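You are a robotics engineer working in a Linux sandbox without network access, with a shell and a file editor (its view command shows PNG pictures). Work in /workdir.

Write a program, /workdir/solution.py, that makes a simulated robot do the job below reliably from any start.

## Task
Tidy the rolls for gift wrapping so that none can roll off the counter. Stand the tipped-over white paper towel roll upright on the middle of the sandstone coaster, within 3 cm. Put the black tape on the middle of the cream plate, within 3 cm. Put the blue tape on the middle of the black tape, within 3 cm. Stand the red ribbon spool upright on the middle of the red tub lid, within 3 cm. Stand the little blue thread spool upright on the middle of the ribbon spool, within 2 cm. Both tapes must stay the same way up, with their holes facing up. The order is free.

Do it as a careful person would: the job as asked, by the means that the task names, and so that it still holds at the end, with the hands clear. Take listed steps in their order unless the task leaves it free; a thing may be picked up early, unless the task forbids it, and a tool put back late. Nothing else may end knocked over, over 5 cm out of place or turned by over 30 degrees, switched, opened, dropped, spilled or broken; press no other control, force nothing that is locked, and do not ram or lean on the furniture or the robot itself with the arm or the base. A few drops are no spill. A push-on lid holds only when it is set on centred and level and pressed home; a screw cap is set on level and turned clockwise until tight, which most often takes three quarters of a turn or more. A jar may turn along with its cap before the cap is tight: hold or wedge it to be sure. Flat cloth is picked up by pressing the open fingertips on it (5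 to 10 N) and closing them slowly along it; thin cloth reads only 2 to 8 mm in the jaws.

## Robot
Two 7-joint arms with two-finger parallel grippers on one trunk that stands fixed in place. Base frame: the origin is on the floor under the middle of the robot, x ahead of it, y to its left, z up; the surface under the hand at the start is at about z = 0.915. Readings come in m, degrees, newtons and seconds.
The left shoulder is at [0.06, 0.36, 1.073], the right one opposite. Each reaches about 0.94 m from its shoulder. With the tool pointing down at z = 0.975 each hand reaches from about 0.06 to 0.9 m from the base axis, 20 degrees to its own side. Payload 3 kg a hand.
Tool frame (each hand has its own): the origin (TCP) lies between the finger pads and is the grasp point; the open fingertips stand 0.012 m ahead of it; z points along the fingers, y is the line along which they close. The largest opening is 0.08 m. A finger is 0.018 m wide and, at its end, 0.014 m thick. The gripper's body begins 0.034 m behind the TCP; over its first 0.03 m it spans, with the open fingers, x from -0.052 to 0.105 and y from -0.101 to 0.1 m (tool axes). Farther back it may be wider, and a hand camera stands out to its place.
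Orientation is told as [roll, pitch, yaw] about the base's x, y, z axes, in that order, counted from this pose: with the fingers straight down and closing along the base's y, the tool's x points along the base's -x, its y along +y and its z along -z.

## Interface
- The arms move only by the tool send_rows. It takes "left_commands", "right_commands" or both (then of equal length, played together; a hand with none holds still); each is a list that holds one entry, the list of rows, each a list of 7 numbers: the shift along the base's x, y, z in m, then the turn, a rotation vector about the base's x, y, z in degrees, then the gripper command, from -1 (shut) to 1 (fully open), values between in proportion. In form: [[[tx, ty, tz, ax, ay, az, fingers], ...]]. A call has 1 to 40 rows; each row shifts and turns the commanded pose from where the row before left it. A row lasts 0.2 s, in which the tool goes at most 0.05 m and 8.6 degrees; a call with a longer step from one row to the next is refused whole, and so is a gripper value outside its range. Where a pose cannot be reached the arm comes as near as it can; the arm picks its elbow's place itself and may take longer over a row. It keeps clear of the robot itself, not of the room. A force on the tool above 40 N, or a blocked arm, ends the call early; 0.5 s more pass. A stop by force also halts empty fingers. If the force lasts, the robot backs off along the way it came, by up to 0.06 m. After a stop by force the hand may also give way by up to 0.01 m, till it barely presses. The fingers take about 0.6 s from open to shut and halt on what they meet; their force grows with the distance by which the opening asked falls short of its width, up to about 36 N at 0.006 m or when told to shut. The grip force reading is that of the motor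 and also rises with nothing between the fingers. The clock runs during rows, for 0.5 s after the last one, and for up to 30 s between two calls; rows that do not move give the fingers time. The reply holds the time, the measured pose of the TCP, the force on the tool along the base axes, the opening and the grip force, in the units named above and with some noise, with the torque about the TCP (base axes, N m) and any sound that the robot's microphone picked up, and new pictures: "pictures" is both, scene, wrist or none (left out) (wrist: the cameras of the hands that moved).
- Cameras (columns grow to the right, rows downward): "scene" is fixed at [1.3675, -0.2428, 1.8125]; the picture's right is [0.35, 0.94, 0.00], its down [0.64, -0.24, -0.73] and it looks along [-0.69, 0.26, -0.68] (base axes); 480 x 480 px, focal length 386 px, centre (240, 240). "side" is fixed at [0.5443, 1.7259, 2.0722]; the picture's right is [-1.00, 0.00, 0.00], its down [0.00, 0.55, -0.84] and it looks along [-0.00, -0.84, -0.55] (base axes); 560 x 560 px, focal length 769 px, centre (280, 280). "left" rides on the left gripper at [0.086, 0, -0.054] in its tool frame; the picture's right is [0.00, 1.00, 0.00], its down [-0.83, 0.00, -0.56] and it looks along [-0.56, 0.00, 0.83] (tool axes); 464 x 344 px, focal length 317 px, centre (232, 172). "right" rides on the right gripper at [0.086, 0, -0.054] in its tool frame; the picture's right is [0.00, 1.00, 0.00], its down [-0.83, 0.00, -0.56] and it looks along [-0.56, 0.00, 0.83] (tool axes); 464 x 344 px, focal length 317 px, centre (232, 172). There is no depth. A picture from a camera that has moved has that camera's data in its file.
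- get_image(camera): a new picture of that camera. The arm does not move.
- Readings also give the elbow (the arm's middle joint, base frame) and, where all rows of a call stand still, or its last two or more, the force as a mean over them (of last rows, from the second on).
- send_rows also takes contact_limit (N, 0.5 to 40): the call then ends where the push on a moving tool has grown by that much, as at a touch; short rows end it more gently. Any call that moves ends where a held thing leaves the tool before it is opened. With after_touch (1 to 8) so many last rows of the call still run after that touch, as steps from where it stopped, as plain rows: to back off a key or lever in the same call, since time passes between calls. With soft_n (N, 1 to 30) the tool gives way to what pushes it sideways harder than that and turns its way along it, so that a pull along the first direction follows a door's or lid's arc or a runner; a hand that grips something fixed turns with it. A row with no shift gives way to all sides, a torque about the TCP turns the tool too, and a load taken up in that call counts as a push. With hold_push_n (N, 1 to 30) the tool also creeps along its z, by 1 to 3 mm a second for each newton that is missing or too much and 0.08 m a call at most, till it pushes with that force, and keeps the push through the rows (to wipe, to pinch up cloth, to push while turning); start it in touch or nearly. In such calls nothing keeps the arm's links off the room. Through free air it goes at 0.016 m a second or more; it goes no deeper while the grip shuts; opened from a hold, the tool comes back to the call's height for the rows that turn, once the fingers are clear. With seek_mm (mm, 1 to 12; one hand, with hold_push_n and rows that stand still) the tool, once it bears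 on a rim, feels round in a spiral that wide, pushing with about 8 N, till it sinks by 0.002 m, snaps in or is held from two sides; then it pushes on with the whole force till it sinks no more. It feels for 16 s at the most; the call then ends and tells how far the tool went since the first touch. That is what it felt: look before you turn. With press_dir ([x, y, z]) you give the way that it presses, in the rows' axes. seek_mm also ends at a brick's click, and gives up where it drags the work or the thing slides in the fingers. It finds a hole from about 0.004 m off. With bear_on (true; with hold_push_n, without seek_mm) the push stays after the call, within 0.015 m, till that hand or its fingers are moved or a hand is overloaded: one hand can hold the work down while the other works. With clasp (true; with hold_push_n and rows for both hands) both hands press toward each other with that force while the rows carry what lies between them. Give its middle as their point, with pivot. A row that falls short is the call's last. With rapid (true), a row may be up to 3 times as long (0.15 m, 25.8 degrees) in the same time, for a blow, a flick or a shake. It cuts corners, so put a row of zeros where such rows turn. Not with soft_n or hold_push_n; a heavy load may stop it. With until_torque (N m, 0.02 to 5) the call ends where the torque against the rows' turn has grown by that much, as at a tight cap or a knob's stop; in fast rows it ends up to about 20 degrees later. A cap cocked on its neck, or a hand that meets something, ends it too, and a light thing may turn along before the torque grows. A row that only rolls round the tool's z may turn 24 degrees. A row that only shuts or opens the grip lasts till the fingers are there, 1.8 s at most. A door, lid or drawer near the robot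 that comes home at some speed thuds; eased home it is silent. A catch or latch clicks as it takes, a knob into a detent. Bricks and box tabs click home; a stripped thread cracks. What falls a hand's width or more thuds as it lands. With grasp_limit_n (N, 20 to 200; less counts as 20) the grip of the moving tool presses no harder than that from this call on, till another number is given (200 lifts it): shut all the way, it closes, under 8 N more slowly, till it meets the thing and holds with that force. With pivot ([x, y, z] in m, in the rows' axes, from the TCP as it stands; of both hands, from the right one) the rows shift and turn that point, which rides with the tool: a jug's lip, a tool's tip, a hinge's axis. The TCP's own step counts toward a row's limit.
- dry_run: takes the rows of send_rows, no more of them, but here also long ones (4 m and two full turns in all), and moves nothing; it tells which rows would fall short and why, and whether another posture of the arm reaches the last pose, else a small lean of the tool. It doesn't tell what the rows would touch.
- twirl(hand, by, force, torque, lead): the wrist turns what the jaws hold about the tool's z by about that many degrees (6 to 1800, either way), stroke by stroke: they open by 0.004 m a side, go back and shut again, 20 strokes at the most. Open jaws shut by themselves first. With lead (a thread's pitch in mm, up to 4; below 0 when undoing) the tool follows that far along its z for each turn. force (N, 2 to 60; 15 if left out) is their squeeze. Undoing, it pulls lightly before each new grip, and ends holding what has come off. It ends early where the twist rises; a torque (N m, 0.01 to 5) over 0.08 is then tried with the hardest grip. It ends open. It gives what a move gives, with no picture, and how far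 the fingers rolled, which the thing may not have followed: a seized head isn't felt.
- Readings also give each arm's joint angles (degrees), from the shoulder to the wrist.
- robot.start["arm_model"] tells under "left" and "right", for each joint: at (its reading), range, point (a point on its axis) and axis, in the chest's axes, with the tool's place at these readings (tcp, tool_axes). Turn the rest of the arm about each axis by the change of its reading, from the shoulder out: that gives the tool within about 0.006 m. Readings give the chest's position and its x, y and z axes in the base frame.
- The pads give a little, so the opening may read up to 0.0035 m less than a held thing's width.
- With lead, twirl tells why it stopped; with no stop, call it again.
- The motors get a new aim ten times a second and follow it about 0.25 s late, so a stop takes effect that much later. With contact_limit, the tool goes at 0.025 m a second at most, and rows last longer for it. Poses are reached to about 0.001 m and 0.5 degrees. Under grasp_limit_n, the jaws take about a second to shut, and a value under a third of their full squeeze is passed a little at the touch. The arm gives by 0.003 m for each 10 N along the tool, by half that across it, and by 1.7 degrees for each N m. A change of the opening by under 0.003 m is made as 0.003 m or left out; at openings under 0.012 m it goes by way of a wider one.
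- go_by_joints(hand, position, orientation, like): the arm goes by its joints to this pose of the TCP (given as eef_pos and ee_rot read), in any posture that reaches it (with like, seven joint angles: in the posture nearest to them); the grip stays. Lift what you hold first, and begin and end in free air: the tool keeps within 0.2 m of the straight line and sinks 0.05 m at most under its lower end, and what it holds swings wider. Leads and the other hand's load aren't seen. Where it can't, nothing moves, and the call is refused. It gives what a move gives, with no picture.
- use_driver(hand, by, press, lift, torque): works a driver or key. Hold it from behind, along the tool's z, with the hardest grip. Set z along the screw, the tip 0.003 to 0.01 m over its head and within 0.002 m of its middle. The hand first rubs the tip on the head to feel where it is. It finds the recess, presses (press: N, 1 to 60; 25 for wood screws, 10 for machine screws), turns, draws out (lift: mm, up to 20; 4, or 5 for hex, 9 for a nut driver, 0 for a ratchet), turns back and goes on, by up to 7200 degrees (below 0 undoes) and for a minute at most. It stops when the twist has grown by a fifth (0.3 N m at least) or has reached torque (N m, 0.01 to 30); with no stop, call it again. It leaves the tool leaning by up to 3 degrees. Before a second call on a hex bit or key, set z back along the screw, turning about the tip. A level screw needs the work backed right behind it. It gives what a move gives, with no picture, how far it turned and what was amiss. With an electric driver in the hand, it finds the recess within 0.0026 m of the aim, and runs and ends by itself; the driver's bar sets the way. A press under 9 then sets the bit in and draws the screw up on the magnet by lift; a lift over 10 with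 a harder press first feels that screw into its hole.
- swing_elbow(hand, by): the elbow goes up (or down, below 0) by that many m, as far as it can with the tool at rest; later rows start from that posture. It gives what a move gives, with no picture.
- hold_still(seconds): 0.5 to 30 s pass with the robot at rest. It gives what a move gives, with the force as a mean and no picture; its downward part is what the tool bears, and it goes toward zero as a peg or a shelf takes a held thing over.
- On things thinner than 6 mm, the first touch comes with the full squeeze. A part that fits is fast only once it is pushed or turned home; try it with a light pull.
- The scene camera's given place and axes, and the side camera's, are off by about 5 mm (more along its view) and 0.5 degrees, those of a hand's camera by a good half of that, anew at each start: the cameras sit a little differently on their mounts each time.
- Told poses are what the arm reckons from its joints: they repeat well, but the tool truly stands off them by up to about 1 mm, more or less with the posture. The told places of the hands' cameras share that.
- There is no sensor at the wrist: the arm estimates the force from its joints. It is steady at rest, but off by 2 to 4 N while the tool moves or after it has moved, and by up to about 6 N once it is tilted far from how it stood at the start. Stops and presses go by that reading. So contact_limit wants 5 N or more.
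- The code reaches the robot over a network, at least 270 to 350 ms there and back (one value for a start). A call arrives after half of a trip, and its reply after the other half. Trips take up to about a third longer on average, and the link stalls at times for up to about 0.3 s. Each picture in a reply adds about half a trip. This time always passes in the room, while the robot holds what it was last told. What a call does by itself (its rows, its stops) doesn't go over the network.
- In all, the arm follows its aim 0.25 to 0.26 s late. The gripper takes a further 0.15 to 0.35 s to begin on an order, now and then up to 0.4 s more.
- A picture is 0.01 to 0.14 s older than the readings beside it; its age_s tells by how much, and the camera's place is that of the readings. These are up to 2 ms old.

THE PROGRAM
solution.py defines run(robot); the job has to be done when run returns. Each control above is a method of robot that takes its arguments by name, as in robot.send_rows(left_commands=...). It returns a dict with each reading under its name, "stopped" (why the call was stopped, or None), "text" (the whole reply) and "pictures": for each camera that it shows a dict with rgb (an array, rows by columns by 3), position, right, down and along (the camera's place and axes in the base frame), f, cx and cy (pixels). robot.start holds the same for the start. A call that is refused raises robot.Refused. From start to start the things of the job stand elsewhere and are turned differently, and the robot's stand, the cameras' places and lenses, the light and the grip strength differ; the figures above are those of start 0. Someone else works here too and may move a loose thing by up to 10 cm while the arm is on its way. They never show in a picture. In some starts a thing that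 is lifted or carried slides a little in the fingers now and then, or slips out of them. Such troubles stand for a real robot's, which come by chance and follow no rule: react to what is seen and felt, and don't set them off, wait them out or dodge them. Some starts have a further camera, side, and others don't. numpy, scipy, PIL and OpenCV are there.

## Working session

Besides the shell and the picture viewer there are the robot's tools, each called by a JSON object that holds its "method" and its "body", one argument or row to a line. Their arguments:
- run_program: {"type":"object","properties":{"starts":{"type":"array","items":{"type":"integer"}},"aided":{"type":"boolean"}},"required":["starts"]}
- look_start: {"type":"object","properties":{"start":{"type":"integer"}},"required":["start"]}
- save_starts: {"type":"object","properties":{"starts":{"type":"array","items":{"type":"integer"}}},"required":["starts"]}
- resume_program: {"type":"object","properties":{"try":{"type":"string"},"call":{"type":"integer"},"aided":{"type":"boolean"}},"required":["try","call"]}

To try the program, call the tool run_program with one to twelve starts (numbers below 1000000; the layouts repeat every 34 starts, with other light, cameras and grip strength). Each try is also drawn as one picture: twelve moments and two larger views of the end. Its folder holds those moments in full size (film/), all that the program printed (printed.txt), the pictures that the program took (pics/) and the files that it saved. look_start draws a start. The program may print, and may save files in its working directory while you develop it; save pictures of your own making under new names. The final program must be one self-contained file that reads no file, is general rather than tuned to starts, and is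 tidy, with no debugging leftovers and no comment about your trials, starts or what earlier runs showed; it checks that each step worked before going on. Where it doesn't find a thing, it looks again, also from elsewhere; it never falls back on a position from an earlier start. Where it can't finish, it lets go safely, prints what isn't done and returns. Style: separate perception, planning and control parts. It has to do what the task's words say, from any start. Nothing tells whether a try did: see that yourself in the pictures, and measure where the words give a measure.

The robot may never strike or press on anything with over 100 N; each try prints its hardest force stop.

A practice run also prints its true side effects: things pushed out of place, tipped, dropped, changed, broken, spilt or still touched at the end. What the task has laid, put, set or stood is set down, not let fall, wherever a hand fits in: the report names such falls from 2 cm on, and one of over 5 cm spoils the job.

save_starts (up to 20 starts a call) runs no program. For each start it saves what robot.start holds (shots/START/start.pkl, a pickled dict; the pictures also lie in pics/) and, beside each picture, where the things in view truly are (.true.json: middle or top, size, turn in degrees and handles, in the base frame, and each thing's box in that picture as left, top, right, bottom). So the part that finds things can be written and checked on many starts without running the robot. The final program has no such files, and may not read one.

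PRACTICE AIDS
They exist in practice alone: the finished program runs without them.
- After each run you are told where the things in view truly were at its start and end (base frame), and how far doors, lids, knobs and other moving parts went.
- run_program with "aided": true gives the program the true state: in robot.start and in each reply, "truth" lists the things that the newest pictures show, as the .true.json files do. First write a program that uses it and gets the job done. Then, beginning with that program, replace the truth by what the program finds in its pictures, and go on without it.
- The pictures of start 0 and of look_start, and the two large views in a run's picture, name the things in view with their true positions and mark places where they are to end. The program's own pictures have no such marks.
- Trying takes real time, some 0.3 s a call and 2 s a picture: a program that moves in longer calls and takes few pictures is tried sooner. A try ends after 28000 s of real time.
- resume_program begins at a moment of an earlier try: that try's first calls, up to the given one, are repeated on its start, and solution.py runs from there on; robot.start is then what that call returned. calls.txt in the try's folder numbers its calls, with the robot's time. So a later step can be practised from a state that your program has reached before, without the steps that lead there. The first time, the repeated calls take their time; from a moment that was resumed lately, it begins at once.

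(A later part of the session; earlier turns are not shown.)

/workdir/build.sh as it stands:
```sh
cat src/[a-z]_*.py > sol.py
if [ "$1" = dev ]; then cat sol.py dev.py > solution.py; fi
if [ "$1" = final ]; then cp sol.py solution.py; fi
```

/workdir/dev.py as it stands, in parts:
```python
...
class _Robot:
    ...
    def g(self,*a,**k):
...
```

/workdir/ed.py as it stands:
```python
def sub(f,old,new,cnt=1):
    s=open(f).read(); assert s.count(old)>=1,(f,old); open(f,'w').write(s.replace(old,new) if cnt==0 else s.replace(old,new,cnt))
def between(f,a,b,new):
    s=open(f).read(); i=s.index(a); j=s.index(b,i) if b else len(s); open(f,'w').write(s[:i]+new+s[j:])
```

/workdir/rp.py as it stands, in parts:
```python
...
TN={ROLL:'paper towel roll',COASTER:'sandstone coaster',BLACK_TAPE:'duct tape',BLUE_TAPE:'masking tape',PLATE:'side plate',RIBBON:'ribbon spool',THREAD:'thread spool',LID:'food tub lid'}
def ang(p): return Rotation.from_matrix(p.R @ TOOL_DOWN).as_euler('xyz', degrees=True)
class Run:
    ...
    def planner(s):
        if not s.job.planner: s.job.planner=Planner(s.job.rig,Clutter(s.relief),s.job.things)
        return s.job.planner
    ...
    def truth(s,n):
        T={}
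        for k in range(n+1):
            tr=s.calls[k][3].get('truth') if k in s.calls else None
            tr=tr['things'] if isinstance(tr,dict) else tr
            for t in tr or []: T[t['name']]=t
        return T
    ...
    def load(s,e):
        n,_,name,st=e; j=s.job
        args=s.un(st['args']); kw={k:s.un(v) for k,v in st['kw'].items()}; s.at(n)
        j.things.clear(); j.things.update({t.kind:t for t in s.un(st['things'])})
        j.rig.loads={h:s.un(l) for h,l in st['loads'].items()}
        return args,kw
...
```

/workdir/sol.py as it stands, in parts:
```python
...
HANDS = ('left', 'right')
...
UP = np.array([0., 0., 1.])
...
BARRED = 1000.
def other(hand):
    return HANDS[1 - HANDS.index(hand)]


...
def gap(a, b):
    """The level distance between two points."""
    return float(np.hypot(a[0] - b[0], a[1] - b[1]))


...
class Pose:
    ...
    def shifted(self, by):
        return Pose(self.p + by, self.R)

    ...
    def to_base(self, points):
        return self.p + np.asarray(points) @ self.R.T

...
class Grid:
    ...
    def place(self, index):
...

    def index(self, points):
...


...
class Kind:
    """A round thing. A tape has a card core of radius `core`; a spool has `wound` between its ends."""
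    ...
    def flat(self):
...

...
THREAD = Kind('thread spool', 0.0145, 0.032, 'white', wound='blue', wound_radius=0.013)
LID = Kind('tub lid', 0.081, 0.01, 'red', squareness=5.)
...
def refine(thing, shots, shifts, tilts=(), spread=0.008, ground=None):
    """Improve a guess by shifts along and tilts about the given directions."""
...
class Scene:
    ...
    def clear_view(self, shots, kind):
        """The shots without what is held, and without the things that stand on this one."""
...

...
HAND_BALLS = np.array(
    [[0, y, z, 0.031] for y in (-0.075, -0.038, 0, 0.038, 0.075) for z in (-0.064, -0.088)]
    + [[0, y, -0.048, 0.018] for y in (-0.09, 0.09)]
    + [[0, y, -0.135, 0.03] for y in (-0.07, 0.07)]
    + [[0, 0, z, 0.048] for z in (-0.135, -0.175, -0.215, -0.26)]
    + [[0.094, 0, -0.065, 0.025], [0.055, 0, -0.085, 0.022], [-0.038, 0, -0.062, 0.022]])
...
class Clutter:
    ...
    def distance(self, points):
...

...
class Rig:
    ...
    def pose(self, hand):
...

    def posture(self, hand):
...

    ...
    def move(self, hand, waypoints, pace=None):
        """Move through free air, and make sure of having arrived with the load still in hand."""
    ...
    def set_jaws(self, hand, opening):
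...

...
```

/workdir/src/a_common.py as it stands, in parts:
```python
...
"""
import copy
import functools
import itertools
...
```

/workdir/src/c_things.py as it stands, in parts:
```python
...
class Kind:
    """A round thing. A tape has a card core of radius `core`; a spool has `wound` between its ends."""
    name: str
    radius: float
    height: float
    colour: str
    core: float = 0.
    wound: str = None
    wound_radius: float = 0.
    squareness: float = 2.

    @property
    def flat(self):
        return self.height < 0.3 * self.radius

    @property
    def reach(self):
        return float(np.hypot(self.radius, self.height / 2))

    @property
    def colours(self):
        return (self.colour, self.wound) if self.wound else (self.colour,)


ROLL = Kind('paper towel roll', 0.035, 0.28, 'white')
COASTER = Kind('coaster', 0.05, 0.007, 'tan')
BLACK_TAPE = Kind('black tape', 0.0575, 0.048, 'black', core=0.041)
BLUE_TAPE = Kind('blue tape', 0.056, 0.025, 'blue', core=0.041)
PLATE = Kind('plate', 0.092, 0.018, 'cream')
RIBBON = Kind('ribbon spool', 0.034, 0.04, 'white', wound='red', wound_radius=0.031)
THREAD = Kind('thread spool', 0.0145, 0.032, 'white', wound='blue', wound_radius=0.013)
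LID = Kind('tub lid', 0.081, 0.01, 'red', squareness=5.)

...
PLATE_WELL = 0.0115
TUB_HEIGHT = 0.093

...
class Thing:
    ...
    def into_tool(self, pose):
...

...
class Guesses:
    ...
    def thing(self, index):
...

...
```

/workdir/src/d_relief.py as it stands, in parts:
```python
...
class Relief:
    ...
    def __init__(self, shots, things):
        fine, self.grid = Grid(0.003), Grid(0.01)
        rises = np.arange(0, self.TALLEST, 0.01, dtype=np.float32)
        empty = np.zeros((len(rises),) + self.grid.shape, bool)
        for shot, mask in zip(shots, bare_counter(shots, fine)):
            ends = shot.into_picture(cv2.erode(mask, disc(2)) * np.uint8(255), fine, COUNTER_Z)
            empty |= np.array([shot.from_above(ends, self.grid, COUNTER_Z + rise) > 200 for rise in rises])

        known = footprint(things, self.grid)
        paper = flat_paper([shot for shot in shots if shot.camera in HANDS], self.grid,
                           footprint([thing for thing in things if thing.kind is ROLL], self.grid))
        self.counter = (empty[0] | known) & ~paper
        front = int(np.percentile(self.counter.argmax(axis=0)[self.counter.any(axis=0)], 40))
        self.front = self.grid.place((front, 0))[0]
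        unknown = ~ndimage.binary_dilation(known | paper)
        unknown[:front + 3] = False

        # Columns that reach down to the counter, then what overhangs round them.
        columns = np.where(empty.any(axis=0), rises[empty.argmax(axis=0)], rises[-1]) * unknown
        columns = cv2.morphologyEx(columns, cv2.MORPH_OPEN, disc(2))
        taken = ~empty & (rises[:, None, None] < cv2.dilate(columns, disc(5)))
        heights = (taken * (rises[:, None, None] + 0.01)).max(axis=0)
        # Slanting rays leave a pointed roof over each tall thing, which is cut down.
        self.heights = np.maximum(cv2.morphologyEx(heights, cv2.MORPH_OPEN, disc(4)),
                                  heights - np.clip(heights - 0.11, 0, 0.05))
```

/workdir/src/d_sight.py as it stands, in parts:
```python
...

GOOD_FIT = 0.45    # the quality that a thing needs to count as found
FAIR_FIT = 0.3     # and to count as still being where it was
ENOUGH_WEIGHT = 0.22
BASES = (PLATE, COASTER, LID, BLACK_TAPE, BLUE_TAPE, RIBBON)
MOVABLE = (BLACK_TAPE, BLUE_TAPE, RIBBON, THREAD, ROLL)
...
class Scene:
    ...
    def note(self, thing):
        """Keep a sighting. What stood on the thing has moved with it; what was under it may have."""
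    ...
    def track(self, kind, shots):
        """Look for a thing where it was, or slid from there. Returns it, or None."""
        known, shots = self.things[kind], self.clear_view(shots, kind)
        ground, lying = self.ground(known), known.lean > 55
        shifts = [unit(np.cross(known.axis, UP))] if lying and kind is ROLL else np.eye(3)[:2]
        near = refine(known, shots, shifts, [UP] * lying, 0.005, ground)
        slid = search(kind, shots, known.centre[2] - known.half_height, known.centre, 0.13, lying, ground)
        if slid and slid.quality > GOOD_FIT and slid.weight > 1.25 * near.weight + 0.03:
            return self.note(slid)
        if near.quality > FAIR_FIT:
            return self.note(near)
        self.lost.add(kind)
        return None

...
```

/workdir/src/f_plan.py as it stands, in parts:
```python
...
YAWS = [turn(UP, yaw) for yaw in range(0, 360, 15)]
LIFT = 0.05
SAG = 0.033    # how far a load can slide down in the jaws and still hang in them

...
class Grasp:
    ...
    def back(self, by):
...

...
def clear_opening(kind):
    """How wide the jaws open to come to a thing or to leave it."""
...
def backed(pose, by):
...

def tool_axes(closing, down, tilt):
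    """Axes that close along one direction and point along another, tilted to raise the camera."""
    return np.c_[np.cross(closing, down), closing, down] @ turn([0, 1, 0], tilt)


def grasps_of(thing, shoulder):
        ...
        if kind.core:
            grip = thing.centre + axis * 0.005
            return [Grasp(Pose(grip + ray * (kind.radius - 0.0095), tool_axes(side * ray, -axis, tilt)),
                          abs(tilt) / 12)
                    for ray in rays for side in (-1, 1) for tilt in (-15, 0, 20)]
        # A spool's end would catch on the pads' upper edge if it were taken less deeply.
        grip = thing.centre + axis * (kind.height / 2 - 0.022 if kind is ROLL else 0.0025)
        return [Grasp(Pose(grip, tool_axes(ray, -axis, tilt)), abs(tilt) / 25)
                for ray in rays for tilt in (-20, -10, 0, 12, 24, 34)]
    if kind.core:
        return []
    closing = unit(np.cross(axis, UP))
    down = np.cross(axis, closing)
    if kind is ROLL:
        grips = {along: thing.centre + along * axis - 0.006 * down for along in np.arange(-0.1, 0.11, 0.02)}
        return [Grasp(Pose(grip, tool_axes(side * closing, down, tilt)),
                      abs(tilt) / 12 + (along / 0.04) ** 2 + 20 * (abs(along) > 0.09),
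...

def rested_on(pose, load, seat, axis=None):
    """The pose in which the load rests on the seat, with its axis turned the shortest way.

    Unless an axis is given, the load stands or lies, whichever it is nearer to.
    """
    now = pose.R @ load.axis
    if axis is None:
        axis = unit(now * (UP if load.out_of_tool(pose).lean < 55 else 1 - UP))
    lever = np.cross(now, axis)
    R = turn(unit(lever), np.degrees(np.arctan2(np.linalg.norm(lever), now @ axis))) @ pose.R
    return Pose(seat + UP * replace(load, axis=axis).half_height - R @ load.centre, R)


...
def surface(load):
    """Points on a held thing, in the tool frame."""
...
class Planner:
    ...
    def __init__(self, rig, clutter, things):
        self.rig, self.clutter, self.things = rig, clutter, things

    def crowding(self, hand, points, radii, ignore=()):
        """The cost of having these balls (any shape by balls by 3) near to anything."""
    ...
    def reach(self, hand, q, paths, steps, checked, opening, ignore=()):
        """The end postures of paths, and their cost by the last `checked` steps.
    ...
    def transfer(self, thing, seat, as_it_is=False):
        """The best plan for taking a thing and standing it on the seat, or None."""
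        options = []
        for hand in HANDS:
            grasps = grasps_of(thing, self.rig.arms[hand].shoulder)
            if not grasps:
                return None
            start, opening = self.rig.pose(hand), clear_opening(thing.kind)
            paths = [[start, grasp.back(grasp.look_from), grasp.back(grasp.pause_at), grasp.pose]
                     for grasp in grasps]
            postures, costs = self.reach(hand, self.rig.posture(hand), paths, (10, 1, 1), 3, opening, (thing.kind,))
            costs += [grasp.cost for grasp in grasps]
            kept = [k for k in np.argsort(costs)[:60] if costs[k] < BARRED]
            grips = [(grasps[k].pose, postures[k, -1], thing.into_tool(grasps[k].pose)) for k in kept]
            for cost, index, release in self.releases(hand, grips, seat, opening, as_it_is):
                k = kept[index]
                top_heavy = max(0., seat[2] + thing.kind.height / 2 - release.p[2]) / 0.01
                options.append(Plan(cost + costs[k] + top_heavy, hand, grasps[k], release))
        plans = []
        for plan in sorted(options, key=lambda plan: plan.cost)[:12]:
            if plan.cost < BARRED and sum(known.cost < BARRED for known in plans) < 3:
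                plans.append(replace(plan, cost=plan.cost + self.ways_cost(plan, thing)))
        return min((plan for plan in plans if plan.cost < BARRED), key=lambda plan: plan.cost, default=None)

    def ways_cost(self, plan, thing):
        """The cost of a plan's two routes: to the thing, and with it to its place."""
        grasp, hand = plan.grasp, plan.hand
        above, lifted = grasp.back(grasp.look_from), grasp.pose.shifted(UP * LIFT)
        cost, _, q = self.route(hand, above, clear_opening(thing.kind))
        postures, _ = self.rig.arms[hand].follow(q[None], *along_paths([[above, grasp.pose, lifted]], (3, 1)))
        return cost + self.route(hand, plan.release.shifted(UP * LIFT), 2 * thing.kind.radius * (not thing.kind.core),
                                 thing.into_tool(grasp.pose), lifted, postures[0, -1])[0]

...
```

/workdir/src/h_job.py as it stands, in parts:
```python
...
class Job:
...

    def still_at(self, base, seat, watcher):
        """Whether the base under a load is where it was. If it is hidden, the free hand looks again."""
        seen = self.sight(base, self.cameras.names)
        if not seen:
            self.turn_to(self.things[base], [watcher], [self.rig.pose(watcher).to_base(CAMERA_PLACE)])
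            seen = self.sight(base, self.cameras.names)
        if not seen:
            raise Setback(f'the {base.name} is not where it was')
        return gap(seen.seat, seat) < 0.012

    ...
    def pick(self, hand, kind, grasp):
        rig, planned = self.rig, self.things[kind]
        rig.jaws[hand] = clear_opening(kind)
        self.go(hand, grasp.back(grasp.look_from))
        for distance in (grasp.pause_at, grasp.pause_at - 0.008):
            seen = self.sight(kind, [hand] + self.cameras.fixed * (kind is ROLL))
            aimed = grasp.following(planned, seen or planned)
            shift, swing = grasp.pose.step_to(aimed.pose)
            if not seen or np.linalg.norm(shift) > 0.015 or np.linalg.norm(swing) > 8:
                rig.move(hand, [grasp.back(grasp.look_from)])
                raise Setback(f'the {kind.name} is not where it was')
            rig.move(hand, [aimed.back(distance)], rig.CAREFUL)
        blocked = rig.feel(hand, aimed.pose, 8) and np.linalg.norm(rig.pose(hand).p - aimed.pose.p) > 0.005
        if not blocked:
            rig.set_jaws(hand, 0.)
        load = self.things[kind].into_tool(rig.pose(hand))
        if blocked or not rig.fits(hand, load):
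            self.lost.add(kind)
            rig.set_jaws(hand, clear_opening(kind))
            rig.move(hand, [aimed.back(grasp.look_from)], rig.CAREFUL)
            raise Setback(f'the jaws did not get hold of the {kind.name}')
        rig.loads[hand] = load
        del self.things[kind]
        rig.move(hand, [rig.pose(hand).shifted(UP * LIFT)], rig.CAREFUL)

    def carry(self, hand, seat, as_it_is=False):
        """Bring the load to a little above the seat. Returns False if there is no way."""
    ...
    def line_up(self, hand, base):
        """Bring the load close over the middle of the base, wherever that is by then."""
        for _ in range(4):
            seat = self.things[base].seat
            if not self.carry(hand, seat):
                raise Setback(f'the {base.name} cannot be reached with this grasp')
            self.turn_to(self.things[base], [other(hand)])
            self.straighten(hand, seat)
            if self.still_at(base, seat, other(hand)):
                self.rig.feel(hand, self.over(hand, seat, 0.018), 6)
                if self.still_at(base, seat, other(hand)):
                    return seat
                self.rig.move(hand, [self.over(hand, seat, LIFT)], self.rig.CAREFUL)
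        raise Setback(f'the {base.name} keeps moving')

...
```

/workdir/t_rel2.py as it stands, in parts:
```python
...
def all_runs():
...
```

View /workdir/v.png

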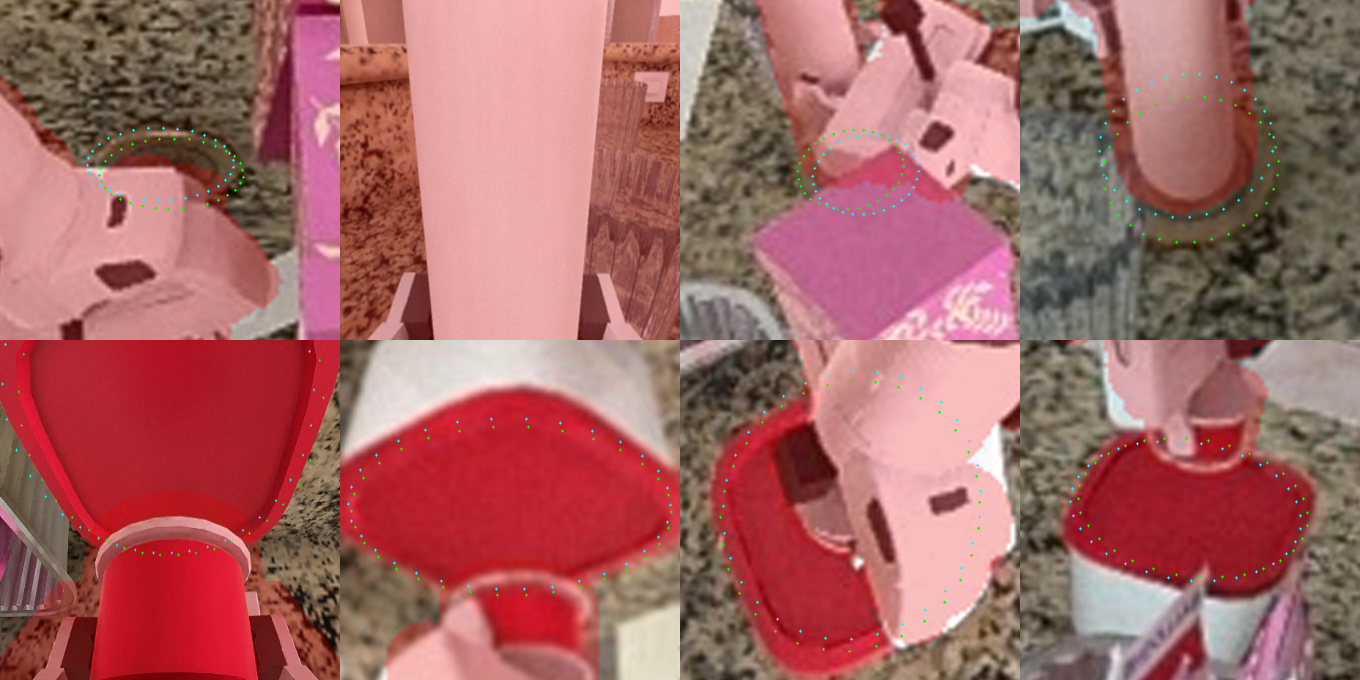

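```bash
cd /workdir && cat > t_lid.py <<'E'
from t_rel2 import *
res={}
flat0=Kind.flat.fget
for run,st in all_runs()[int(sys.argv[1])::2]:
    r=Run(run,st); k=0
    for e in r.states:
        if e[2]=='track' and e[3]['args'][0][1]==LID.name and k<2:
            k+=1
            (kind,shots),_=r.load(e); sc=r.job.scene; known=sc.things[kind]; shots=sc.clear_view(shots,kind)
            T=np.array(r.truth(e[0])[TN[kind]]['centre'])
            if gap(T,known.centre)>0.02: continue
            res.setdefault('known',[]).append(gap(T,known.centre))
            for name,fl,h,rad in (('flat',True,.01,.081),('skirt',False,.01,.081),('skirt14',False,.014,.081),('flat83',True,.01,.083),('skirt82',False,.01,.0825),('skirt79',False,.012,.0795)):
                Kind.flat=property(lambda s:fl)
                t=replace(known,kind=replace(LID,height=h,radius=rad),centre=np.r_[known.centre[:2],1.018-h/2])
                near=refine(t,shots,np.eye(3)[:2],[],0.005)
                res.setdefault(name,[]).append(gap(T,near.centre)); res.setdefault(name+' w',[]).append(near.weight/1000)
            Kind.flat=property(flat0)
for k,v in res.items(): print(k,'mean %.2f max %.1f'%(1000*np.mean(v),1000*np.max(v)),len(v))
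E
(python t_lid.py 0 > o0.txt &  python t_lid.py 1 > o1.txt; wait); paste o0.txt o1.txt
cat > t_dist.py <<'E'
from rp import *
import re
for d in sorted(glob.glob('runs/00[789]_start*')):
    last={}; out=[]; w={}
    with open(d+'/log.pkl','rb') as f:
        while True:
            try: e=pickle.load(f)
            except EOFError: break
            if e[1] in('state','setup'): continue
            if 'left_eef_pos' in e[3]: R=e[3]
            if R['left_grasp_force']>10 or R['right_grasp_force']>10:
                for nm in list(last):
                    if min(np.linalg.norm(np.array(R[h+'_eef_pos'])-last[nm]) for h in HANDS if R[h+'_grasp_force']>10)<0.06 and nm in ('duct tape','masking tape','ribbon spool','thread spool','paper towel roll'): w[nm]=1
            t=e[3].get('truth'); t=t['things'] if isinstance(t,dict) else t
            for x in t or []:
                nm=x['name']
                if nm not in TN.values(): continue
                c=np.array(x['centre'])
                if nm in last and nm not in w and gap(c,last[nm])>0.004: out.append('%s %.0f'%(nm[:9],1000*gap(c,last[nm])))
                last[nm]=c
    if out: print(d[5:],out)
E
python t_dist.py
```

```text
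known mean 2.84 max 8.5 28	known mean 3.48 max 11.3 26
flat mean 3.56 max 9.0 28	flat mean 4.35 max 11.8 26
flat w mean 1.15 max 1.5 28	flat w mean 1.18 max 1.5 26
skirt mean 2.23 max 4.9 28	skirt mean 1.95 max 3.8 26
skirt w mean 1.43 max 1.7 28	skirt w mean 1.43 max 2.0 26
skirt14 mean 3.78 max 7.6 28	skirt14 mean 4.30 max 9.6 26
skirt14 w mean 1.03 max 1.3 28	skirt14 w mean 1.02 max 1.4 26
flat83 mean 5.23 max 11.9 28	flat83 mean 5.28 max 9.0 26
flat83 w mean 1.03 max 1.3 28	flat83 w mean 1.01 max 1.3 26
skirt82 mean 4.57 max 7.1 28	skirt82 mean 4.57 max 6.0 26
skirt82 w mean 1.05 max 1.3 28	skirt82 w mean 1.03 max 1.3 26
skirt79 mean 1.09 max 2.4 28	skirt79 mean 1.12 max 2.7 26
skirt79 w mean 1.69 max 2.0 28	skirt79 w mean 1.68 max 2.1 26
007_start17 ['paper tow 380', 'paper tow 7', 'paper tow 4']
007_start19 ['duct tape 65']
007_start22 ['side plat 143', 'side plat 178', 'side plat 58448']
008_start17 ['paper tow 374', 'paper tow 17']
008_start23 ['paper tow 100', 'paper tow 108', 'paper tow 5']
008_start26 ['thread sp 54']
008_start28 ['masking t 70']
008_start30 ['thread sp 66']
008_start31 ['thread sp 67', 'thread sp 24']
009_start23 ['thread sp 80']
009_start30 ['duct tape 96']
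009_start35 ['duct tape 56']
009_start39 ['ribbon sp 66']
```

```bash
cd /workdir && python - <<'E'
from ed import *
f='src/c_things.py'
sub(f,"""    squareness: float = 2.

    @property
    def flat(self):
        return self.height < 0.3 * self.radius
""","""    squareness: float = 2.
    flat: bool = False
""")
sub(f,"0.05, 0.007, 'tan')","0.05, 0.007, 'tan', flat=True)")
sub(f,"0.092, 0.018, 'cream')","0.092, 0.018, 'cream', flat=True)")
sub(f,"Kind('tub lid', 0.081, 0.01, 'red', squareness=5.)","Kind('tub lid', 0.0795, 0.012, 'red', squareness=5.)")
sub(f,"TUB_HEIGHT = 0.093","TUB_HEIGHT = 0.091")
f='src/d_sight.py'
sub(f,"ENOUGH_WEIGHT = 0.22\n","ENOUGH_WEIGHT = 0.22    # the weight of evidence that it needs to count as found\nSURE_WEIGHT = 0.35      # and to correct its place by a little\n")
sub(f,"GOOD_FIT = 0.45    #","GOOD_FIT = 0.45         #")
sub(f,"FAIR_FIT = 0.3     #","FAIR_FIT = 0.3          #")
sub(f,"            return self.note(near)\n","            return self.note(near if near.weight > SURE_WEIGHT else known)\n")
sub(f,"        if slid and slid.quality > GOOD_FIT and slid.weight > 1.25 * near.weight + 0.03:\n            return self.note(slid)\n",
"""        if (slid and slid.quality > GOOD_FIT and slid.weight > 1.25 * near.weight + 0.03
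                and (slid.weight > SURE_WEIGHT or gap(slid.centre, known.centre) > 0.025)):
            return self.note(slid)
""")
f='src/f_plan.py'
sub(f,'''def tool_axes(''','''def lifted(pose, kind):
    """Where a thing is raised to. The roll may lie at arm's length, so it retraces the hand's way."""
    return backed(pose, LIFT) if kind is ROLL else pose.shifted(UP * LIFT)


def likeness(a, b):
    """How nearly the palm takes up the same room in two poses, from 0 to 1."""
    first, second = (pose.to_base([[0, -0.1, -0.06], [0, 0.1, -0.06]]) for pose in (a, b))
    return max(0., 1 - min(np.linalg.norm(first - second), np.linalg.norm(first - second[::-1])) / 0.12)


def tool_axes(''')
sub(f,"        self.rig, self.clutter, self.things = rig, clutter, things\n","        self.rig, self.clutter, self.things = rig, clutter, things\n        self.failed_grasps = []\n")
sub(f,"""grasp.back(grasp.pause_at), grasp.pose]
                     for grasp in grasps]
            postures, costs = self.reach(hand, self.rig.posture(hand), paths, (10, 1, 1), 3, opening, (thing.kind,))
            costs += [grasp.cost for grasp in grasps]
""","""grasp.back(grasp.pause_at), grasp.pose,
                      lifted(grasp.pose, thing.kind)] for grasp in grasps]
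            postures, costs = self.reach(hand, self.rig.posture(hand), paths, (10, 1, 1, 1), 4, opening, (thing.kind,))
            costs += [grasp.cost + 80 * sum(likeness(grasp.pose, pose) for pose in self.failed_grasps)
                      for grasp in grasps]
""")
sub(f,"grips = [(grasps[k].pose, postures[k, -1],","grips = [(paths[k][-1], postures[k, -1],")
sub(f,"sum(known.cost < BARRED for known in plans) < 3","sum(known.cost < plan.cost + 50 for known in plans) < 3")
sub(f,"above, lifted = grasp.back(grasp.look_from), grasp.pose.shifted(UP * LIFT)","above, raised = grasp.back(grasp.look_from), lifted(grasp.pose, thing.kind)")
sub(f,"[[above, grasp.pose, lifted]]","[[above, grasp.pose, raised]]")
sub(f,"thing.into_tool(grasp.pose), lifted, postures","thing.into_tool(grasp.pose), raised, postures")
f='src/h_job.py'
sub(f,"rig.move(hand, [rig.pose(hand).shifted(UP * LIFT)], rig.CAREFUL)\n\n    def carry","rig.move(hand, [lifted(rig.pose(hand), kind)], rig.CAREFUL)\n\n    def carry")
sub(f,"            self.lost.add(kind)\n            rig.set_jaws(hand, clear_opening(kind))\n","            self.lost.add(kind)\n            self.planner.failed_grasps.append(aimed.pose)\n            rig.set_jaws(hand, clear_opening(kind))\n")
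sub(f,"def still_at(self, base, seat, watcher):","def still_at(self, base, seat, tolerance, watcher):")
sub(f,"return gap(seen.seat, seat) < 0.012","return gap(seen.seat, seat) < tolerance")
sub(f,"        for _ in range(4):\n            seat = self.things[base].seat","        for tolerance in (0.01, 0.013, 0.016, 0.019):\n            seat = self.things[base].seat")
sub(f,"self.still_at(base, seat, other(hand))","self.still_at(base, seat, tolerance, other(hand))",0)
E
sh build.sh; cat > t_all2.py <<'E'
from t_rel2 import *
import time
for run,st in all_runs()[int(sys.argv[1])::2]:
    r=Run(run,st); P=r.planner(); out=[]; seen=set()
    for e in r.states:
        if e[2]=='transfer' and e[3]['args'][0][1] not in seen:
            seen.add(e[3]['args'][0][1]); a,_=r.load(e); t=time.time()
            p=P.transfer(*a)
            out.append('%s %s'%(a[0].kind.name[:5],'%.0f'%p.cost if p else 'NONE'))
            if a[0].kind is ROLL and p: out.append('g%s r%s %.1fs'%(ang(p.grasp.pose).round(),(p.release.p*1000).round(),time.time()-t))
    print(st,*out,flush=True)
E
export NEW=1; (python t_all2.py 0 > o0.txt &  python t_all2.py 1 > o1.txt; wait); cat o0.txt o1.txt
```

```text
13 black 14 blue  11 ribbo 13 threa 14 paper 16 g[  0.   0. 166.] r[ 623. -236. 1102.] 4.5s
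15 black 14 blue  12 ribbo 14 threa 13 paper 18 g[  0.  12. 166.] r[ 668. -241. 1082.] 4.6s
17 black 13 blue  12 ribbo 12 threa 12 paper 22 g[  0.  12. 166.] r[ 548. -341. 1082.] 4.7s
19 black 13 blue  11 ribbo 13 threa 12 paper 15 g[  0.   6. 166.] r[ 434. -427. 1062.] 4.8s
21 black 14 blue  11 ribbo 10 threa 12 paper 23 g[  0.   6. 166.] r[ 507. -466. 1042.] 4.4s
23 black 13 blue  11 ribbo 12 threa 14 paper 22 g[  0.  12. 166.] r[ 695. -306. 1042.] 4.2s
25 black 13 blue  12 ribbo 12 threa 14 paper 15 g[  0.   6. 166.] r[ 456. -358. 1062.] 4.3s
27 black 23 blue  15 ribbo 13 threa 14 paper 85 g[  0.   6. 166.] r[ 631. -104. 1102.] 16.4s
29 black 14 blue  11 ribbo 13 threa 13 paper 18 g[ -0. -12. -14.] r[ 470. -414. 1062.] 8.0s
31 black 14 blue  17 ribbo 12 threa 15 paper 14 g[  0.   6. 166.] r[ 619. -194. 1062.] 4.3s
33 black 16 blue  11 ribbo 11 threa 13 paper 26 g[  0.   0. -14.] r[ 419. -457. 1102.] 4.5s
35 black 16 blue  13 ribbo 13 threa 12 paper 20 g[  0.  12. 166.] r[ 721. -224. 1082.] 4.6s
37 black 13 blue  11 ribbo 12 threa NONE paper 23 g[  0.   6. 166.] r[ 719. -243. 1122.] 4.3s
39 black 14 blue  13 ribbo 10 threa 13 paper 13 g[  0.  -6. -14.] r[ 513. -200. 1062.] 4.5s
14 black 14 blue  11 ribbo 10 threa 13 paper 15 g[  0.   0. 166.] r[ 495. -181. 1062.] 4.9s
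16 black 14 blue  12 ribbo 17 threa 12 paper 13 g[  0.   0. 166.] r[ 537. -167. 1082.] 4.9s
18 black 18 blue  16 ribbo 13 threa 13 paper 13 g[  0.   0. 166.] r[ 590. -246. 1102.] 4.9s
20 black 14 blue  15 ribbo 12 threa 13 paper 14 g[  0.   6. 166.] r[ 568. -205. 1082.] 4.4s
22 black 14 blue  13 ribbo 13 threa 14 paper 19 g[  0.   6. 166.] r[ 680. -234. 1102.] 4.5s
24 black 18 blue  14 ribbo 11 threa 11 paper 13 g[  0.   0. 166.] r[ 567. -137. 1102.] 4.6s
26 black 15 blue  11 ribbo 13 threa 13 paper 14 g[  0.   6. 166.] r[ 557. -103. 1082.] 4.3s
28 black 14 blue  14 ribbo 13 threa 12 paper 12 g[  0.   0. 166.] r[ 592. -166. 1082.] 4.2s
30 black 14 blue  11 ribbo 13 threa 12 paper 20 g[  0.   6. 166.] r[ 489. -385. 1082.] 4.3s
32 black 14 blue  12 ribbo 12 threa 14 paper 15 g[  0.   0. 166.] r[ 604. -258. 1102.] 4.6s
34 black 14 blue  11 ribbo 14 threa 12 paper 32 g[  0.   0. 166.] r[ 550. -100. 1082.] 4.4s
36 black 14 blue  12 ribbo 18 threa 15 paper 14 g[  0.   6. 166.] r[ 620. -258. 1062.] 4.2s
38 black 13 blue  12 ribbo 12 threa 14 paper 15 g[  0.  -6. -14.] r[ 468. -403. 1062.] 4.2s
```

```bash
cd /workdir && cat > t_v.py <<'E'
from rp import *
r=Run('009',37); P=r.planner()
e=[e for e in r.states if e[2]=='transfer' and e[3]['args'][0][1]==THREAD.name][0]
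(thing,seat),_=r.load(e); print(thing.centre,seat)
wc=P.ways_cost
def w(plan,th):
    c=wc(plan,th); print(plan.hand,round(plan.cost,1),round(c,1),ang(plan.grasp.pose).round(),ang(plan.release).round()); return c
P.ways_cost=w
rl=P.releases
def rr(hand,grips,*a):
    o=rl(hand,grips,*a); print(hand,len(grips),np.unique([round(np.degrees(np.arcsin(g[0].R[2,0]))) for g in grips],return_counts=True),sorted(round(x[0]) for x in o)[:8]); return o
P.releases=rr
print(P.transfer(thing,seat))
E
NEW=1 python t_v.py; grep -n "thread" runs/009_start37/log.txt | head -5 | cut -c1-200;  grep -A3 "line_up left ribbon" runs/009_start37/log.txt | cut -c1-200
```

```text
[0.502 0.457 0.931] [0.9   0.518 1.058]
left 60 (array([-20, -10,   0,  12,  24]), array([ 7, 14, 15, 15,  9])) [1001, 1001, 1001, 1001, 1001, 1001, 1001, 1001]
right 0 (array([], dtype=float64), array([], dtype=int64)) []
None
19:  37.2   find thread spool [le3 ri4 le6 ri7] -> <thread spool (502 457 931) l0 b0 q0.79 w2.42 err(-0 1 0) t0> 5.9s
107: 204.8 attempt thread spool
112: 218.9   transfer thread spool (900 518 1058) -> <plan 14 left g(502 457 934)(0 34 -10) r(900 518 1077)(0 34 -145)> 2.4s
113: 218.9 pick left thread spool 
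115: 225.1   track thread spool [le116] -> <thread spool (502 457 931) l0 b0 q1.00 w0.85 err(-0 1 0) t0> 0.0s
 236.0 line_up left ribbon spool
 236.0   best_release left -> [9.80 <(901 518 1077)(-0 34 -145)>] 3.3s
 245.9   #123 send l 28 (902 518 1127) (0 34 -145) q (-22 49 28 50 -43 57 -138) F (1 -2 -2) w 25.0/30 
 245.9   viewpoint right ribbon spool -> <(583 119 1353)(0 -28 52)> 0.2s
```

```bash
cd /workdir && python - <<'E'
from ed import *
f='src/f_plan.py'
sub(f,"            kept = [k for k in np.argsort(costs)[:60] if costs[k] < BARRED]\n            grips = [(paths[k][-1], postures[k, -1], thing.into_tool(grasps[k].pose)) for k in kept]\n",
"            loads = [thing.into_tool(grasp.pose) for grasp in grasps]\n            kept = varied(loads, costs)\n            grips = [(paths[k][-1], postures[k, -1], loads[k]) for k in kept]\n")
sub(f,"def rested_on(",'''def varied(loads, costs, count=60, alike=9):
    """The indices of the cheapest grasps, with only a few that hold their load in the same way."""
    kept, holds = [], collections.Counter()
    for k in np.argsort(costs):
        hold = tuple(np.round(np.r_[loads[k].centre, loads[k].axis], 3))
        holds[hold] += 1
        if costs[k] < BARRED and holds[hold] <= alike:
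            kept.append(k)
    return kept[:count]


def rested_on(''')
sub(f,"for tilt in (-20, -10, 0, 12, 24, 34)]","for tilt in (-20, -10, 0, 12, 24, 34) + (44,) * (kind is THREAD)]")
sub('src/a_common.py',"import copy\n","import collections\nimport copy\n")
E
sh build.sh; NEW=1 python t_v.py | cut -c1-150; cat > t_v.py <<'E'
from t_route import *
r=Run('008',27); P=r.planner()
e=[e for e in r.states if e[2]=='transfer' and e[3]['args'][0][1]==ROLL.name][0]
(thing,seat),_=r.load(e); print(thing.centre,seat)
p=P.transfer(thing,seat); print(p.cost,ang(p.release))
load=thing.into_tool(p.grasp.pose)
for z in (0,0.05):
    pts=p.release.shifted(UP*z).to_base(surface(load)); print(P.clutter.distance(pts).min())
    b=p.release.shifted(UP*z).to_base(HAND_BALLS[:,:3]); print((P.clutter.distance(b)-HAND_BALLS[:,3]).min())
H=r.relief.heights; g=r.relief.grid
i0,j0=g.index(seat).round().astype(int)
print('   ',' '.join('%3d'%round(100*g.place((0,j))[1]) for j in range(j0+16,j0-8,-1)))
for i in range(i0+14,i0-7,-1): print('%3d'%(100*g.place((i,0))[0]+.5),' '.join('%3d'%(100*H[i,j]+.5) for j in range(j0+16,j0-8,-1)))
print([(t['centre'],t['size'],t['yaw']) for t in r.truth(60).values() if 'gift' in t['name']])
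E
NEW=1 python t_v.py
```

```text
[0.502 0.457 0.931] [0.9   0.518 1.058]
left 60 (array([-20, -10,   0,  12,  24,  34,  44]), array([9, 9, 9, 9, 9, 9, 6])) [4, 4, 4, 4, 4, 4, 4, 4]
right 0 (array([], dtype=float64), array([], dtype=int64)) []
left 5.8 7.9 [  0.  34. -30.] [   0.   34. -135.]
left 5.8 7.9 [ -0.  34. -50.] [   0.   34. -140.]
left 5.8 8.0 [  0.  34. -30.] [   0.   34. -150.]
Plan(cost=np.float64(13.704560652727299), hand='left', grasp=Grasp(pose=Pose(p=array([0.502, 0.457, 0.933]), R=array([[-0.718,  0.5  , -0.484],
       [ 0.415,  0.866,  0.28 ],
       [ 0.559,  0.   , -0.829]])), cost=1.36, look_from=0.1, pause_at=0.045), release=Pose(p=array([0.9  , 0.518, 1.077]), R=array([[ 0.586,  0.707, 
       [ 0.586, -0.707,  0.395],
       [ 0.559,  0.   , -0.829]])))
[ 0.819 -0.38   0.95 ] [ 0.629 -0.099  0.922]
84.94584376557553 [ -0.    -84.    105.863]
-5.131482e-05
0.0256401230096817
-5.131482e-05
0.05539103519916534
      6   5   4   3   2   1   0  -1  -2  -3  -4  -5  -6  -7  -8  -9 -10 -11 -12 -13 -14 -15 -16 -17
 77  26  25  25  24  23  23  23  23  22  21  20  19  18  17  15  14  13  13  11   0   0   0   0   0
 76  24  23  23  24  23  22  22  22  21  21  19  19  17  16  15  14  13  12  11   0   0   0   0   0
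 75  23  23  23  25  29  29  24  24  20  20  19  19  17  16  15  13  12   9  10   0   0   0   0   0
 74  25  29  29  29  29  29  29  29  29  19  19  18  17  15  14  13  12  11   0   0   0   0   0   0
 73  29  29  29  29  29  29  29  29  29  29  29  17  17  15  14  12  11  10   0   0   0   0   0   0
 72  29  29  29  29  29  29  29  29  29  29  29  17  16  14  13  12  11   0   0   0   0   0   0   0
 71  29  29  29  29  29  29  29  29  29  29  29  29  15  14  12   0   0   0   0   0   0   0   0   0
 70  29  29  29  29  29  29  29  29  29  29  29  29   0   0   0   0   0   0   0   0   0   0   0   0
 69  29  29  29  29  29  29  29  29  29  29  29  29   0   0   0   0   0   0   0   0   0   0   0   0
 68  29  29  29  29  29  29  29  29  29  29  29  29   0   0   0   0   0   0   0   0   0   0   0   0
 67  29  29  29  29  29  29  29  29  29  29  29  29   0   0   0   0   0   0   0   0   0   0   0   0
 66  29  29  29  29  29  29  29  29  29  29  29  29  28   0   0   0   0   0   0   0   0   0   0   0
 65  29  29  29  29  29  29  29  29  29  29  29  29  28   0   0   0   0   0   0   0   0   0   0   0
 64  29  29  29  29  29  29  29  29  29  29  29  29  28   0   0   0   0   0   0   0   0   0   0   0
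 63  29  29  29  29  29  29  29  29  29  29  29  29  29   0   0   0   0   0   0   0   0   0   0   0
 62  29  29  29  29  29  29  29  29  29  29  29  29  29   0   0   0   0   0   0   0   0   0   0   0
 61  29  29  29  29  29  29  29  29  29  29  29  29  29   0   0   0   0   0   0   0   0   0   0   0
 60  29  29  29  29  29  29  29  29  29  29  29  29  29   0   0   0   0   0   0   0   0   0   0   0
 59  29  29  29  29  29  29  29  29  29  29  29  29  24   0   0   0   0   0   0   0   0   0   0   0
 58  29  29  29  29  28  29  29  29  29  29  29  29  24   0   0   0   0   0   0   0   0   0   0   0
 57  29  28  28  24  22  20  19  17  29  24  24  24   0   0   0   0   0   0   0   0   0   0   0   0
[([0.642, 0.059, 1.174], [0.128, 0.128, 0.028], -72.0), ([0.642, 0.059, 1.118], [0.121, 0.121, 0.133], -72.0)]
```

```bash
cd /workdir && python - <<'E'
from ed import *
sub('src/d_relief.py',"heights = (taken * (rises[:, None, None] + 0.01)).max(axis=0)\n","heights = (taken * (rises[:, None, None] + 0.01)).max(axis=0) * ~known\n")
E
sh build.sh; unset NEW
(python t_rel2.py 0 2 > o0.txt &  python t_rel2.py 1 2 > o1.txt; wait); cat o0.txt o1.txt | awk -F'|' '{print $1,$3}' | paste - - 
export NEW=1; (python t_all2.py 0 > o0.txt &  python t_all2.py 1 > o1.txt; wait); cat o0.txt o1.txt | cut -c1-50 | paste - -; sh build.sh dev
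```

```text
007 13    pan   9 box   2 glass  -3 pack   5	007 15    pan   3 box   2 glass   6 pack  -6
008 17    pan   5 box   4 glass   1 pack -16	007 19    pan  13 box  -6 glass  -3 pack  -1
007 21    pan   0 box -11 glass   3 pack   9	009 23    pan   7 box   3 glass   1 pack   6
009 25    pan   3 box   5 glass   1 pack   9	008 27    pan   3 box   4 glass   1 pack   1
008 29    pan  13 box   8 glass   1 pack   7	009 31    pan   8 box  -6 glass   1 pack   5
009 33    pan  13 box   5 glass   3 pack  -3	009 35    pan   3 box  11 glass   1 pack  11
009 37    pan   3 box   2 glass   3 pack   5	009 39    pan  18 box   8 glass   1 pack -12
007 14    pan   3 box  -6 glass   1 pack   8	007 16    pan   3 box   8 glass  -3 pack   5
007 18    pan  13 box   4 glass  -3 pack   7	007 20    pan  -2 box  -6 glass   1 pack -12
008 22    pan   3 box  -6 glass   3 pack   7	008 24    pan   3 box  -6 glass  -2 pack   5
008 26    pan   3 box  -4 glass   1 pack  -8	008 28    pan  21 box   2 glass   1 pack   1
009 30    pan  13 box  -5 glass   3 pack  -5	009 32    pan   3 box  -6 glass   1 pack -12
009 34    pan   3 box  -6 glass   1 pack   5	009 36    pan   6 box -10 glass   3 pack   9
009 38    pan  13 box   4 glass  -3 pack  -1	
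13 black 14 blue  11 ribbo 13 threa 14 paper 15 g[	15 black 14 blue  12 ribbo 14 threa 13 paper 18 g[
17 black 13 blue  12 ribbo 12 threa 12 paper 27 g[	19 black 13 blue  11 ribbo 13 threa 12 paper 16 g[
21 black 14 blue  11 ribbo 10 threa 12 paper 26 g[	23 black 13 blue  11 ribbo 12 threa 14 paper 34 g[
25 black 13 blue  12 ribbo 12 threa 14 paper 17 g[	27 black 14 blue  12 ribbo 13 threa 14 paper 18 g[
29 black 14 blue  11 ribbo 13 threa 13 paper 42 g[	31 black 14 blue  17 ribbo 12 threa 15 paper 15 g[
33 black 16 blue  11 ribbo 11 threa 13 paper 30 g[	35 black 16 blue  13 ribbo 13 threa 12 paper 18 g[
37 black 13 blue  11 ribbo 12 threa 14 paper 28 g[	39 black 14 blue  13 ribbo 10 threa 13 paper 14 g[
14 black 14 blue  11 ribbo 10 threa 13 paper 16 g[	16 black 14 blue  12 ribbo 13 threa 12 paper 13 g[
18 black 13 blue  12 ribbo 13 threa 13 paper 13 g[	20 black 14 blue  15 ribbo 12 threa 13 paper 16 g[
22 black 14 blue  13 ribbo 13 threa 14 paper 19 g[	24 black 18 blue  14 ribbo 11 threa 11 paper 12 g[
26 black 15 blue  11 ribbo 13 threa 13 paper 16 g[	28 black 14 blue  14 ribbo 13 threa 12 paper 12 g[
30 black 14 blue  11 ribbo 13 threa 12 paper 21 g[	32 black 14 blue  12 ribbo 12 threa 14 paper 20 g[
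34 black 14 blue  11 ribbo 14 threa 12 paper 14 g[	36 black 14 blue  12 ribbo 13 threa 15 paper 15 g[
38 black 13 blue  12 ribbo 12 threa 14 paper 15 g[	
```

```bash
cd /workdir && python - <<'E'
from ed import *
sub('src/f_plan.py',"""        plans = []
        for plan in sorted(options, key=lambda plan: plan.cost)[:12]:
            if plan.cost < BARRED and sum(known.cost < plan.cost + 50 for known in plans) < 3:
                plans.append(replace(plan, cost=plan.cost + self.ways_cost(plan, thing)))
        return min((plan for plan in plans if plan.cost < BARRED), key=lambda plan: plan.cost, default=None)
""","""        best, least = None, BARRED
        for plan in sorted(options, key=lambda plan: plan.cost)[:12]:
            if plan.cost + USUAL_WAYS < least and (cost := plan.cost + self.ways_cost(plan, thing)) < least:
                best, least = replace(plan, cost=cost), cost
        return best
""")
sub('src/f_plan.py',"LIFT = 0.05\n","USUAL_WAYS = 8.    # what two plain routes cost\nLIFT = 0.05\n")
E
sh build.sh dev; export NEW=1; (python t_all2.py 0 > o0.txt &  python t_all2.py 1 > o1.txt; wait); cat o0.txt o1.txt
```

```text
13 black 14 blue  11 ribbo 13 threa 14 paper 15 g[  0.  -6. -14.] r[ 622. -235. 1062.] 16.8s
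15 black 14 blue  12 ribbo 14 threa 13 paper 18 g[  0.  12. 166.] r[ 668. -241. 1082.] 8.4s
17 black 13 blue  12 ribbo 12 threa 12 paper 26 g[  0.  12. 166.] r[ 547. -340. 1082.] 17.6s
19 black 13 blue  11 ribbo 13 threa 12 paper 16 g[  0.  -6. -14.] r[ 434. -427. 1062.] 16.9s
21 black 14 blue  12 ribbo 11 threa 12 paper 26 g[  0.  12. 166.] r[ 507. -466. 1062.] 17.0s
23 black 13 blue  11 ribbo 12 threa 14 paper 34 g[  0.   6. 166.] r[ 694. -311. 1122.] 10.3s
25 black 13 blue  12 ribbo 12 threa 14 paper 17 g[ -0.  -6. -14.] r[ 456. -358. 1062.] 16.8s
27 black 13 blue  12 ribbo 13 threa 14 paper 17 g[  0.   0. 166.] r[ 631. -104. 1122.] 18.0s
29 black 14 blue  11 ribbo 13 threa 13 paper 42 g[  0.  -6. -14.] r[ 468. -414. 1082.] 17.9s
31 black 14 blue  16 ribbo 12 threa 15 paper 14 g[  0.   0. 166.] r[ 619. -194. 1082.] 17.8s
33 black 16 blue  11 ribbo 11 threa 13 paper 27 g[  0.  12. 166.] r[ 419. -457. 1102.] 13.0s
35 black 15 blue  13 ribbo 13 threa 12 paper 18 g[  0.   6. 166.] r[ 717. -224. 1122.] 2.0s
37 black 13 blue  11 ribbo 12 threa 14 paper 20 g[  0.   6. 166.] r[ 719. -243. 1142.] 5.7s
39 black 14 blue  13 ribbo 10 threa 13 paper 14 g[  0.   0. 166.] r[ 513. -200. 1102.] 18.0s
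14 black 14 blue  11 ribbo 10 threa 13 paper 15 g[  0.   0. 166.] r[ 495. -181. 1062.] 17.0s
16 black 14 blue  12 ribbo 13 threa 12 paper 13 g[  0.  -6. -14.] r[ 537. -167. 1062.] 17.2s
18 black 13 blue  12 ribbo 13 threa 13 paper 13 g[  0.   0. 166.] r[ 590. -246. 1102.] 10.5s
20 black 14 blue  15 ribbo 12 threa 13 paper 16 g[ -0.  -6. -14.] r[ 568. -205. 1082.] 16.9s
22 black 14 blue  13 ribbo 13 threa 13 paper 19 g[  0.   0. 166.] r[ 680. -234. 1142.] 4.6s
24 black 15 blue  14 ribbo 11 threa 11 paper 12 g[  0.   0. -14.] r[ 567. -137. 1082.] 6.5s
26 black 14 blue  11 ribbo 13 threa 13 paper 13 g[  0.  -6. -14.] r[ 557. -103. 1082.] 16.4s
28 black 14 blue  14 ribbo 13 threa 12 paper 12 g[  0.   0. -14.] r[ 592. -166. 1082.] 14.9s
30 black 13 blue  11 ribbo 13 threa 12 paper 21 g[  0.   6. 166.] r[ 489. -385. 1082.] 17.8s
32 black 14 blue  12 ribbo 12 threa 14 paper 14 g[  0.   0. 166.] r[ 604. -258. 1102.] 14.9s
34 black 14 blue  11 ribbo 14 threa 12 paper 14 g[  0.  -6. -14.] r[ 550. -100. 1062.] 16.6s
36 black 13 blue  12 ribbo 13 threa 15 paper 14 g[  0.   6. 166.] r[ 620. -258. 1062.] 13.7s
38 black 13 blue  12 ribbo 12 threa 14 paper 15 g[  0.  -6. -14.] r[ 468. -403. 1062.] 16.0s
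```

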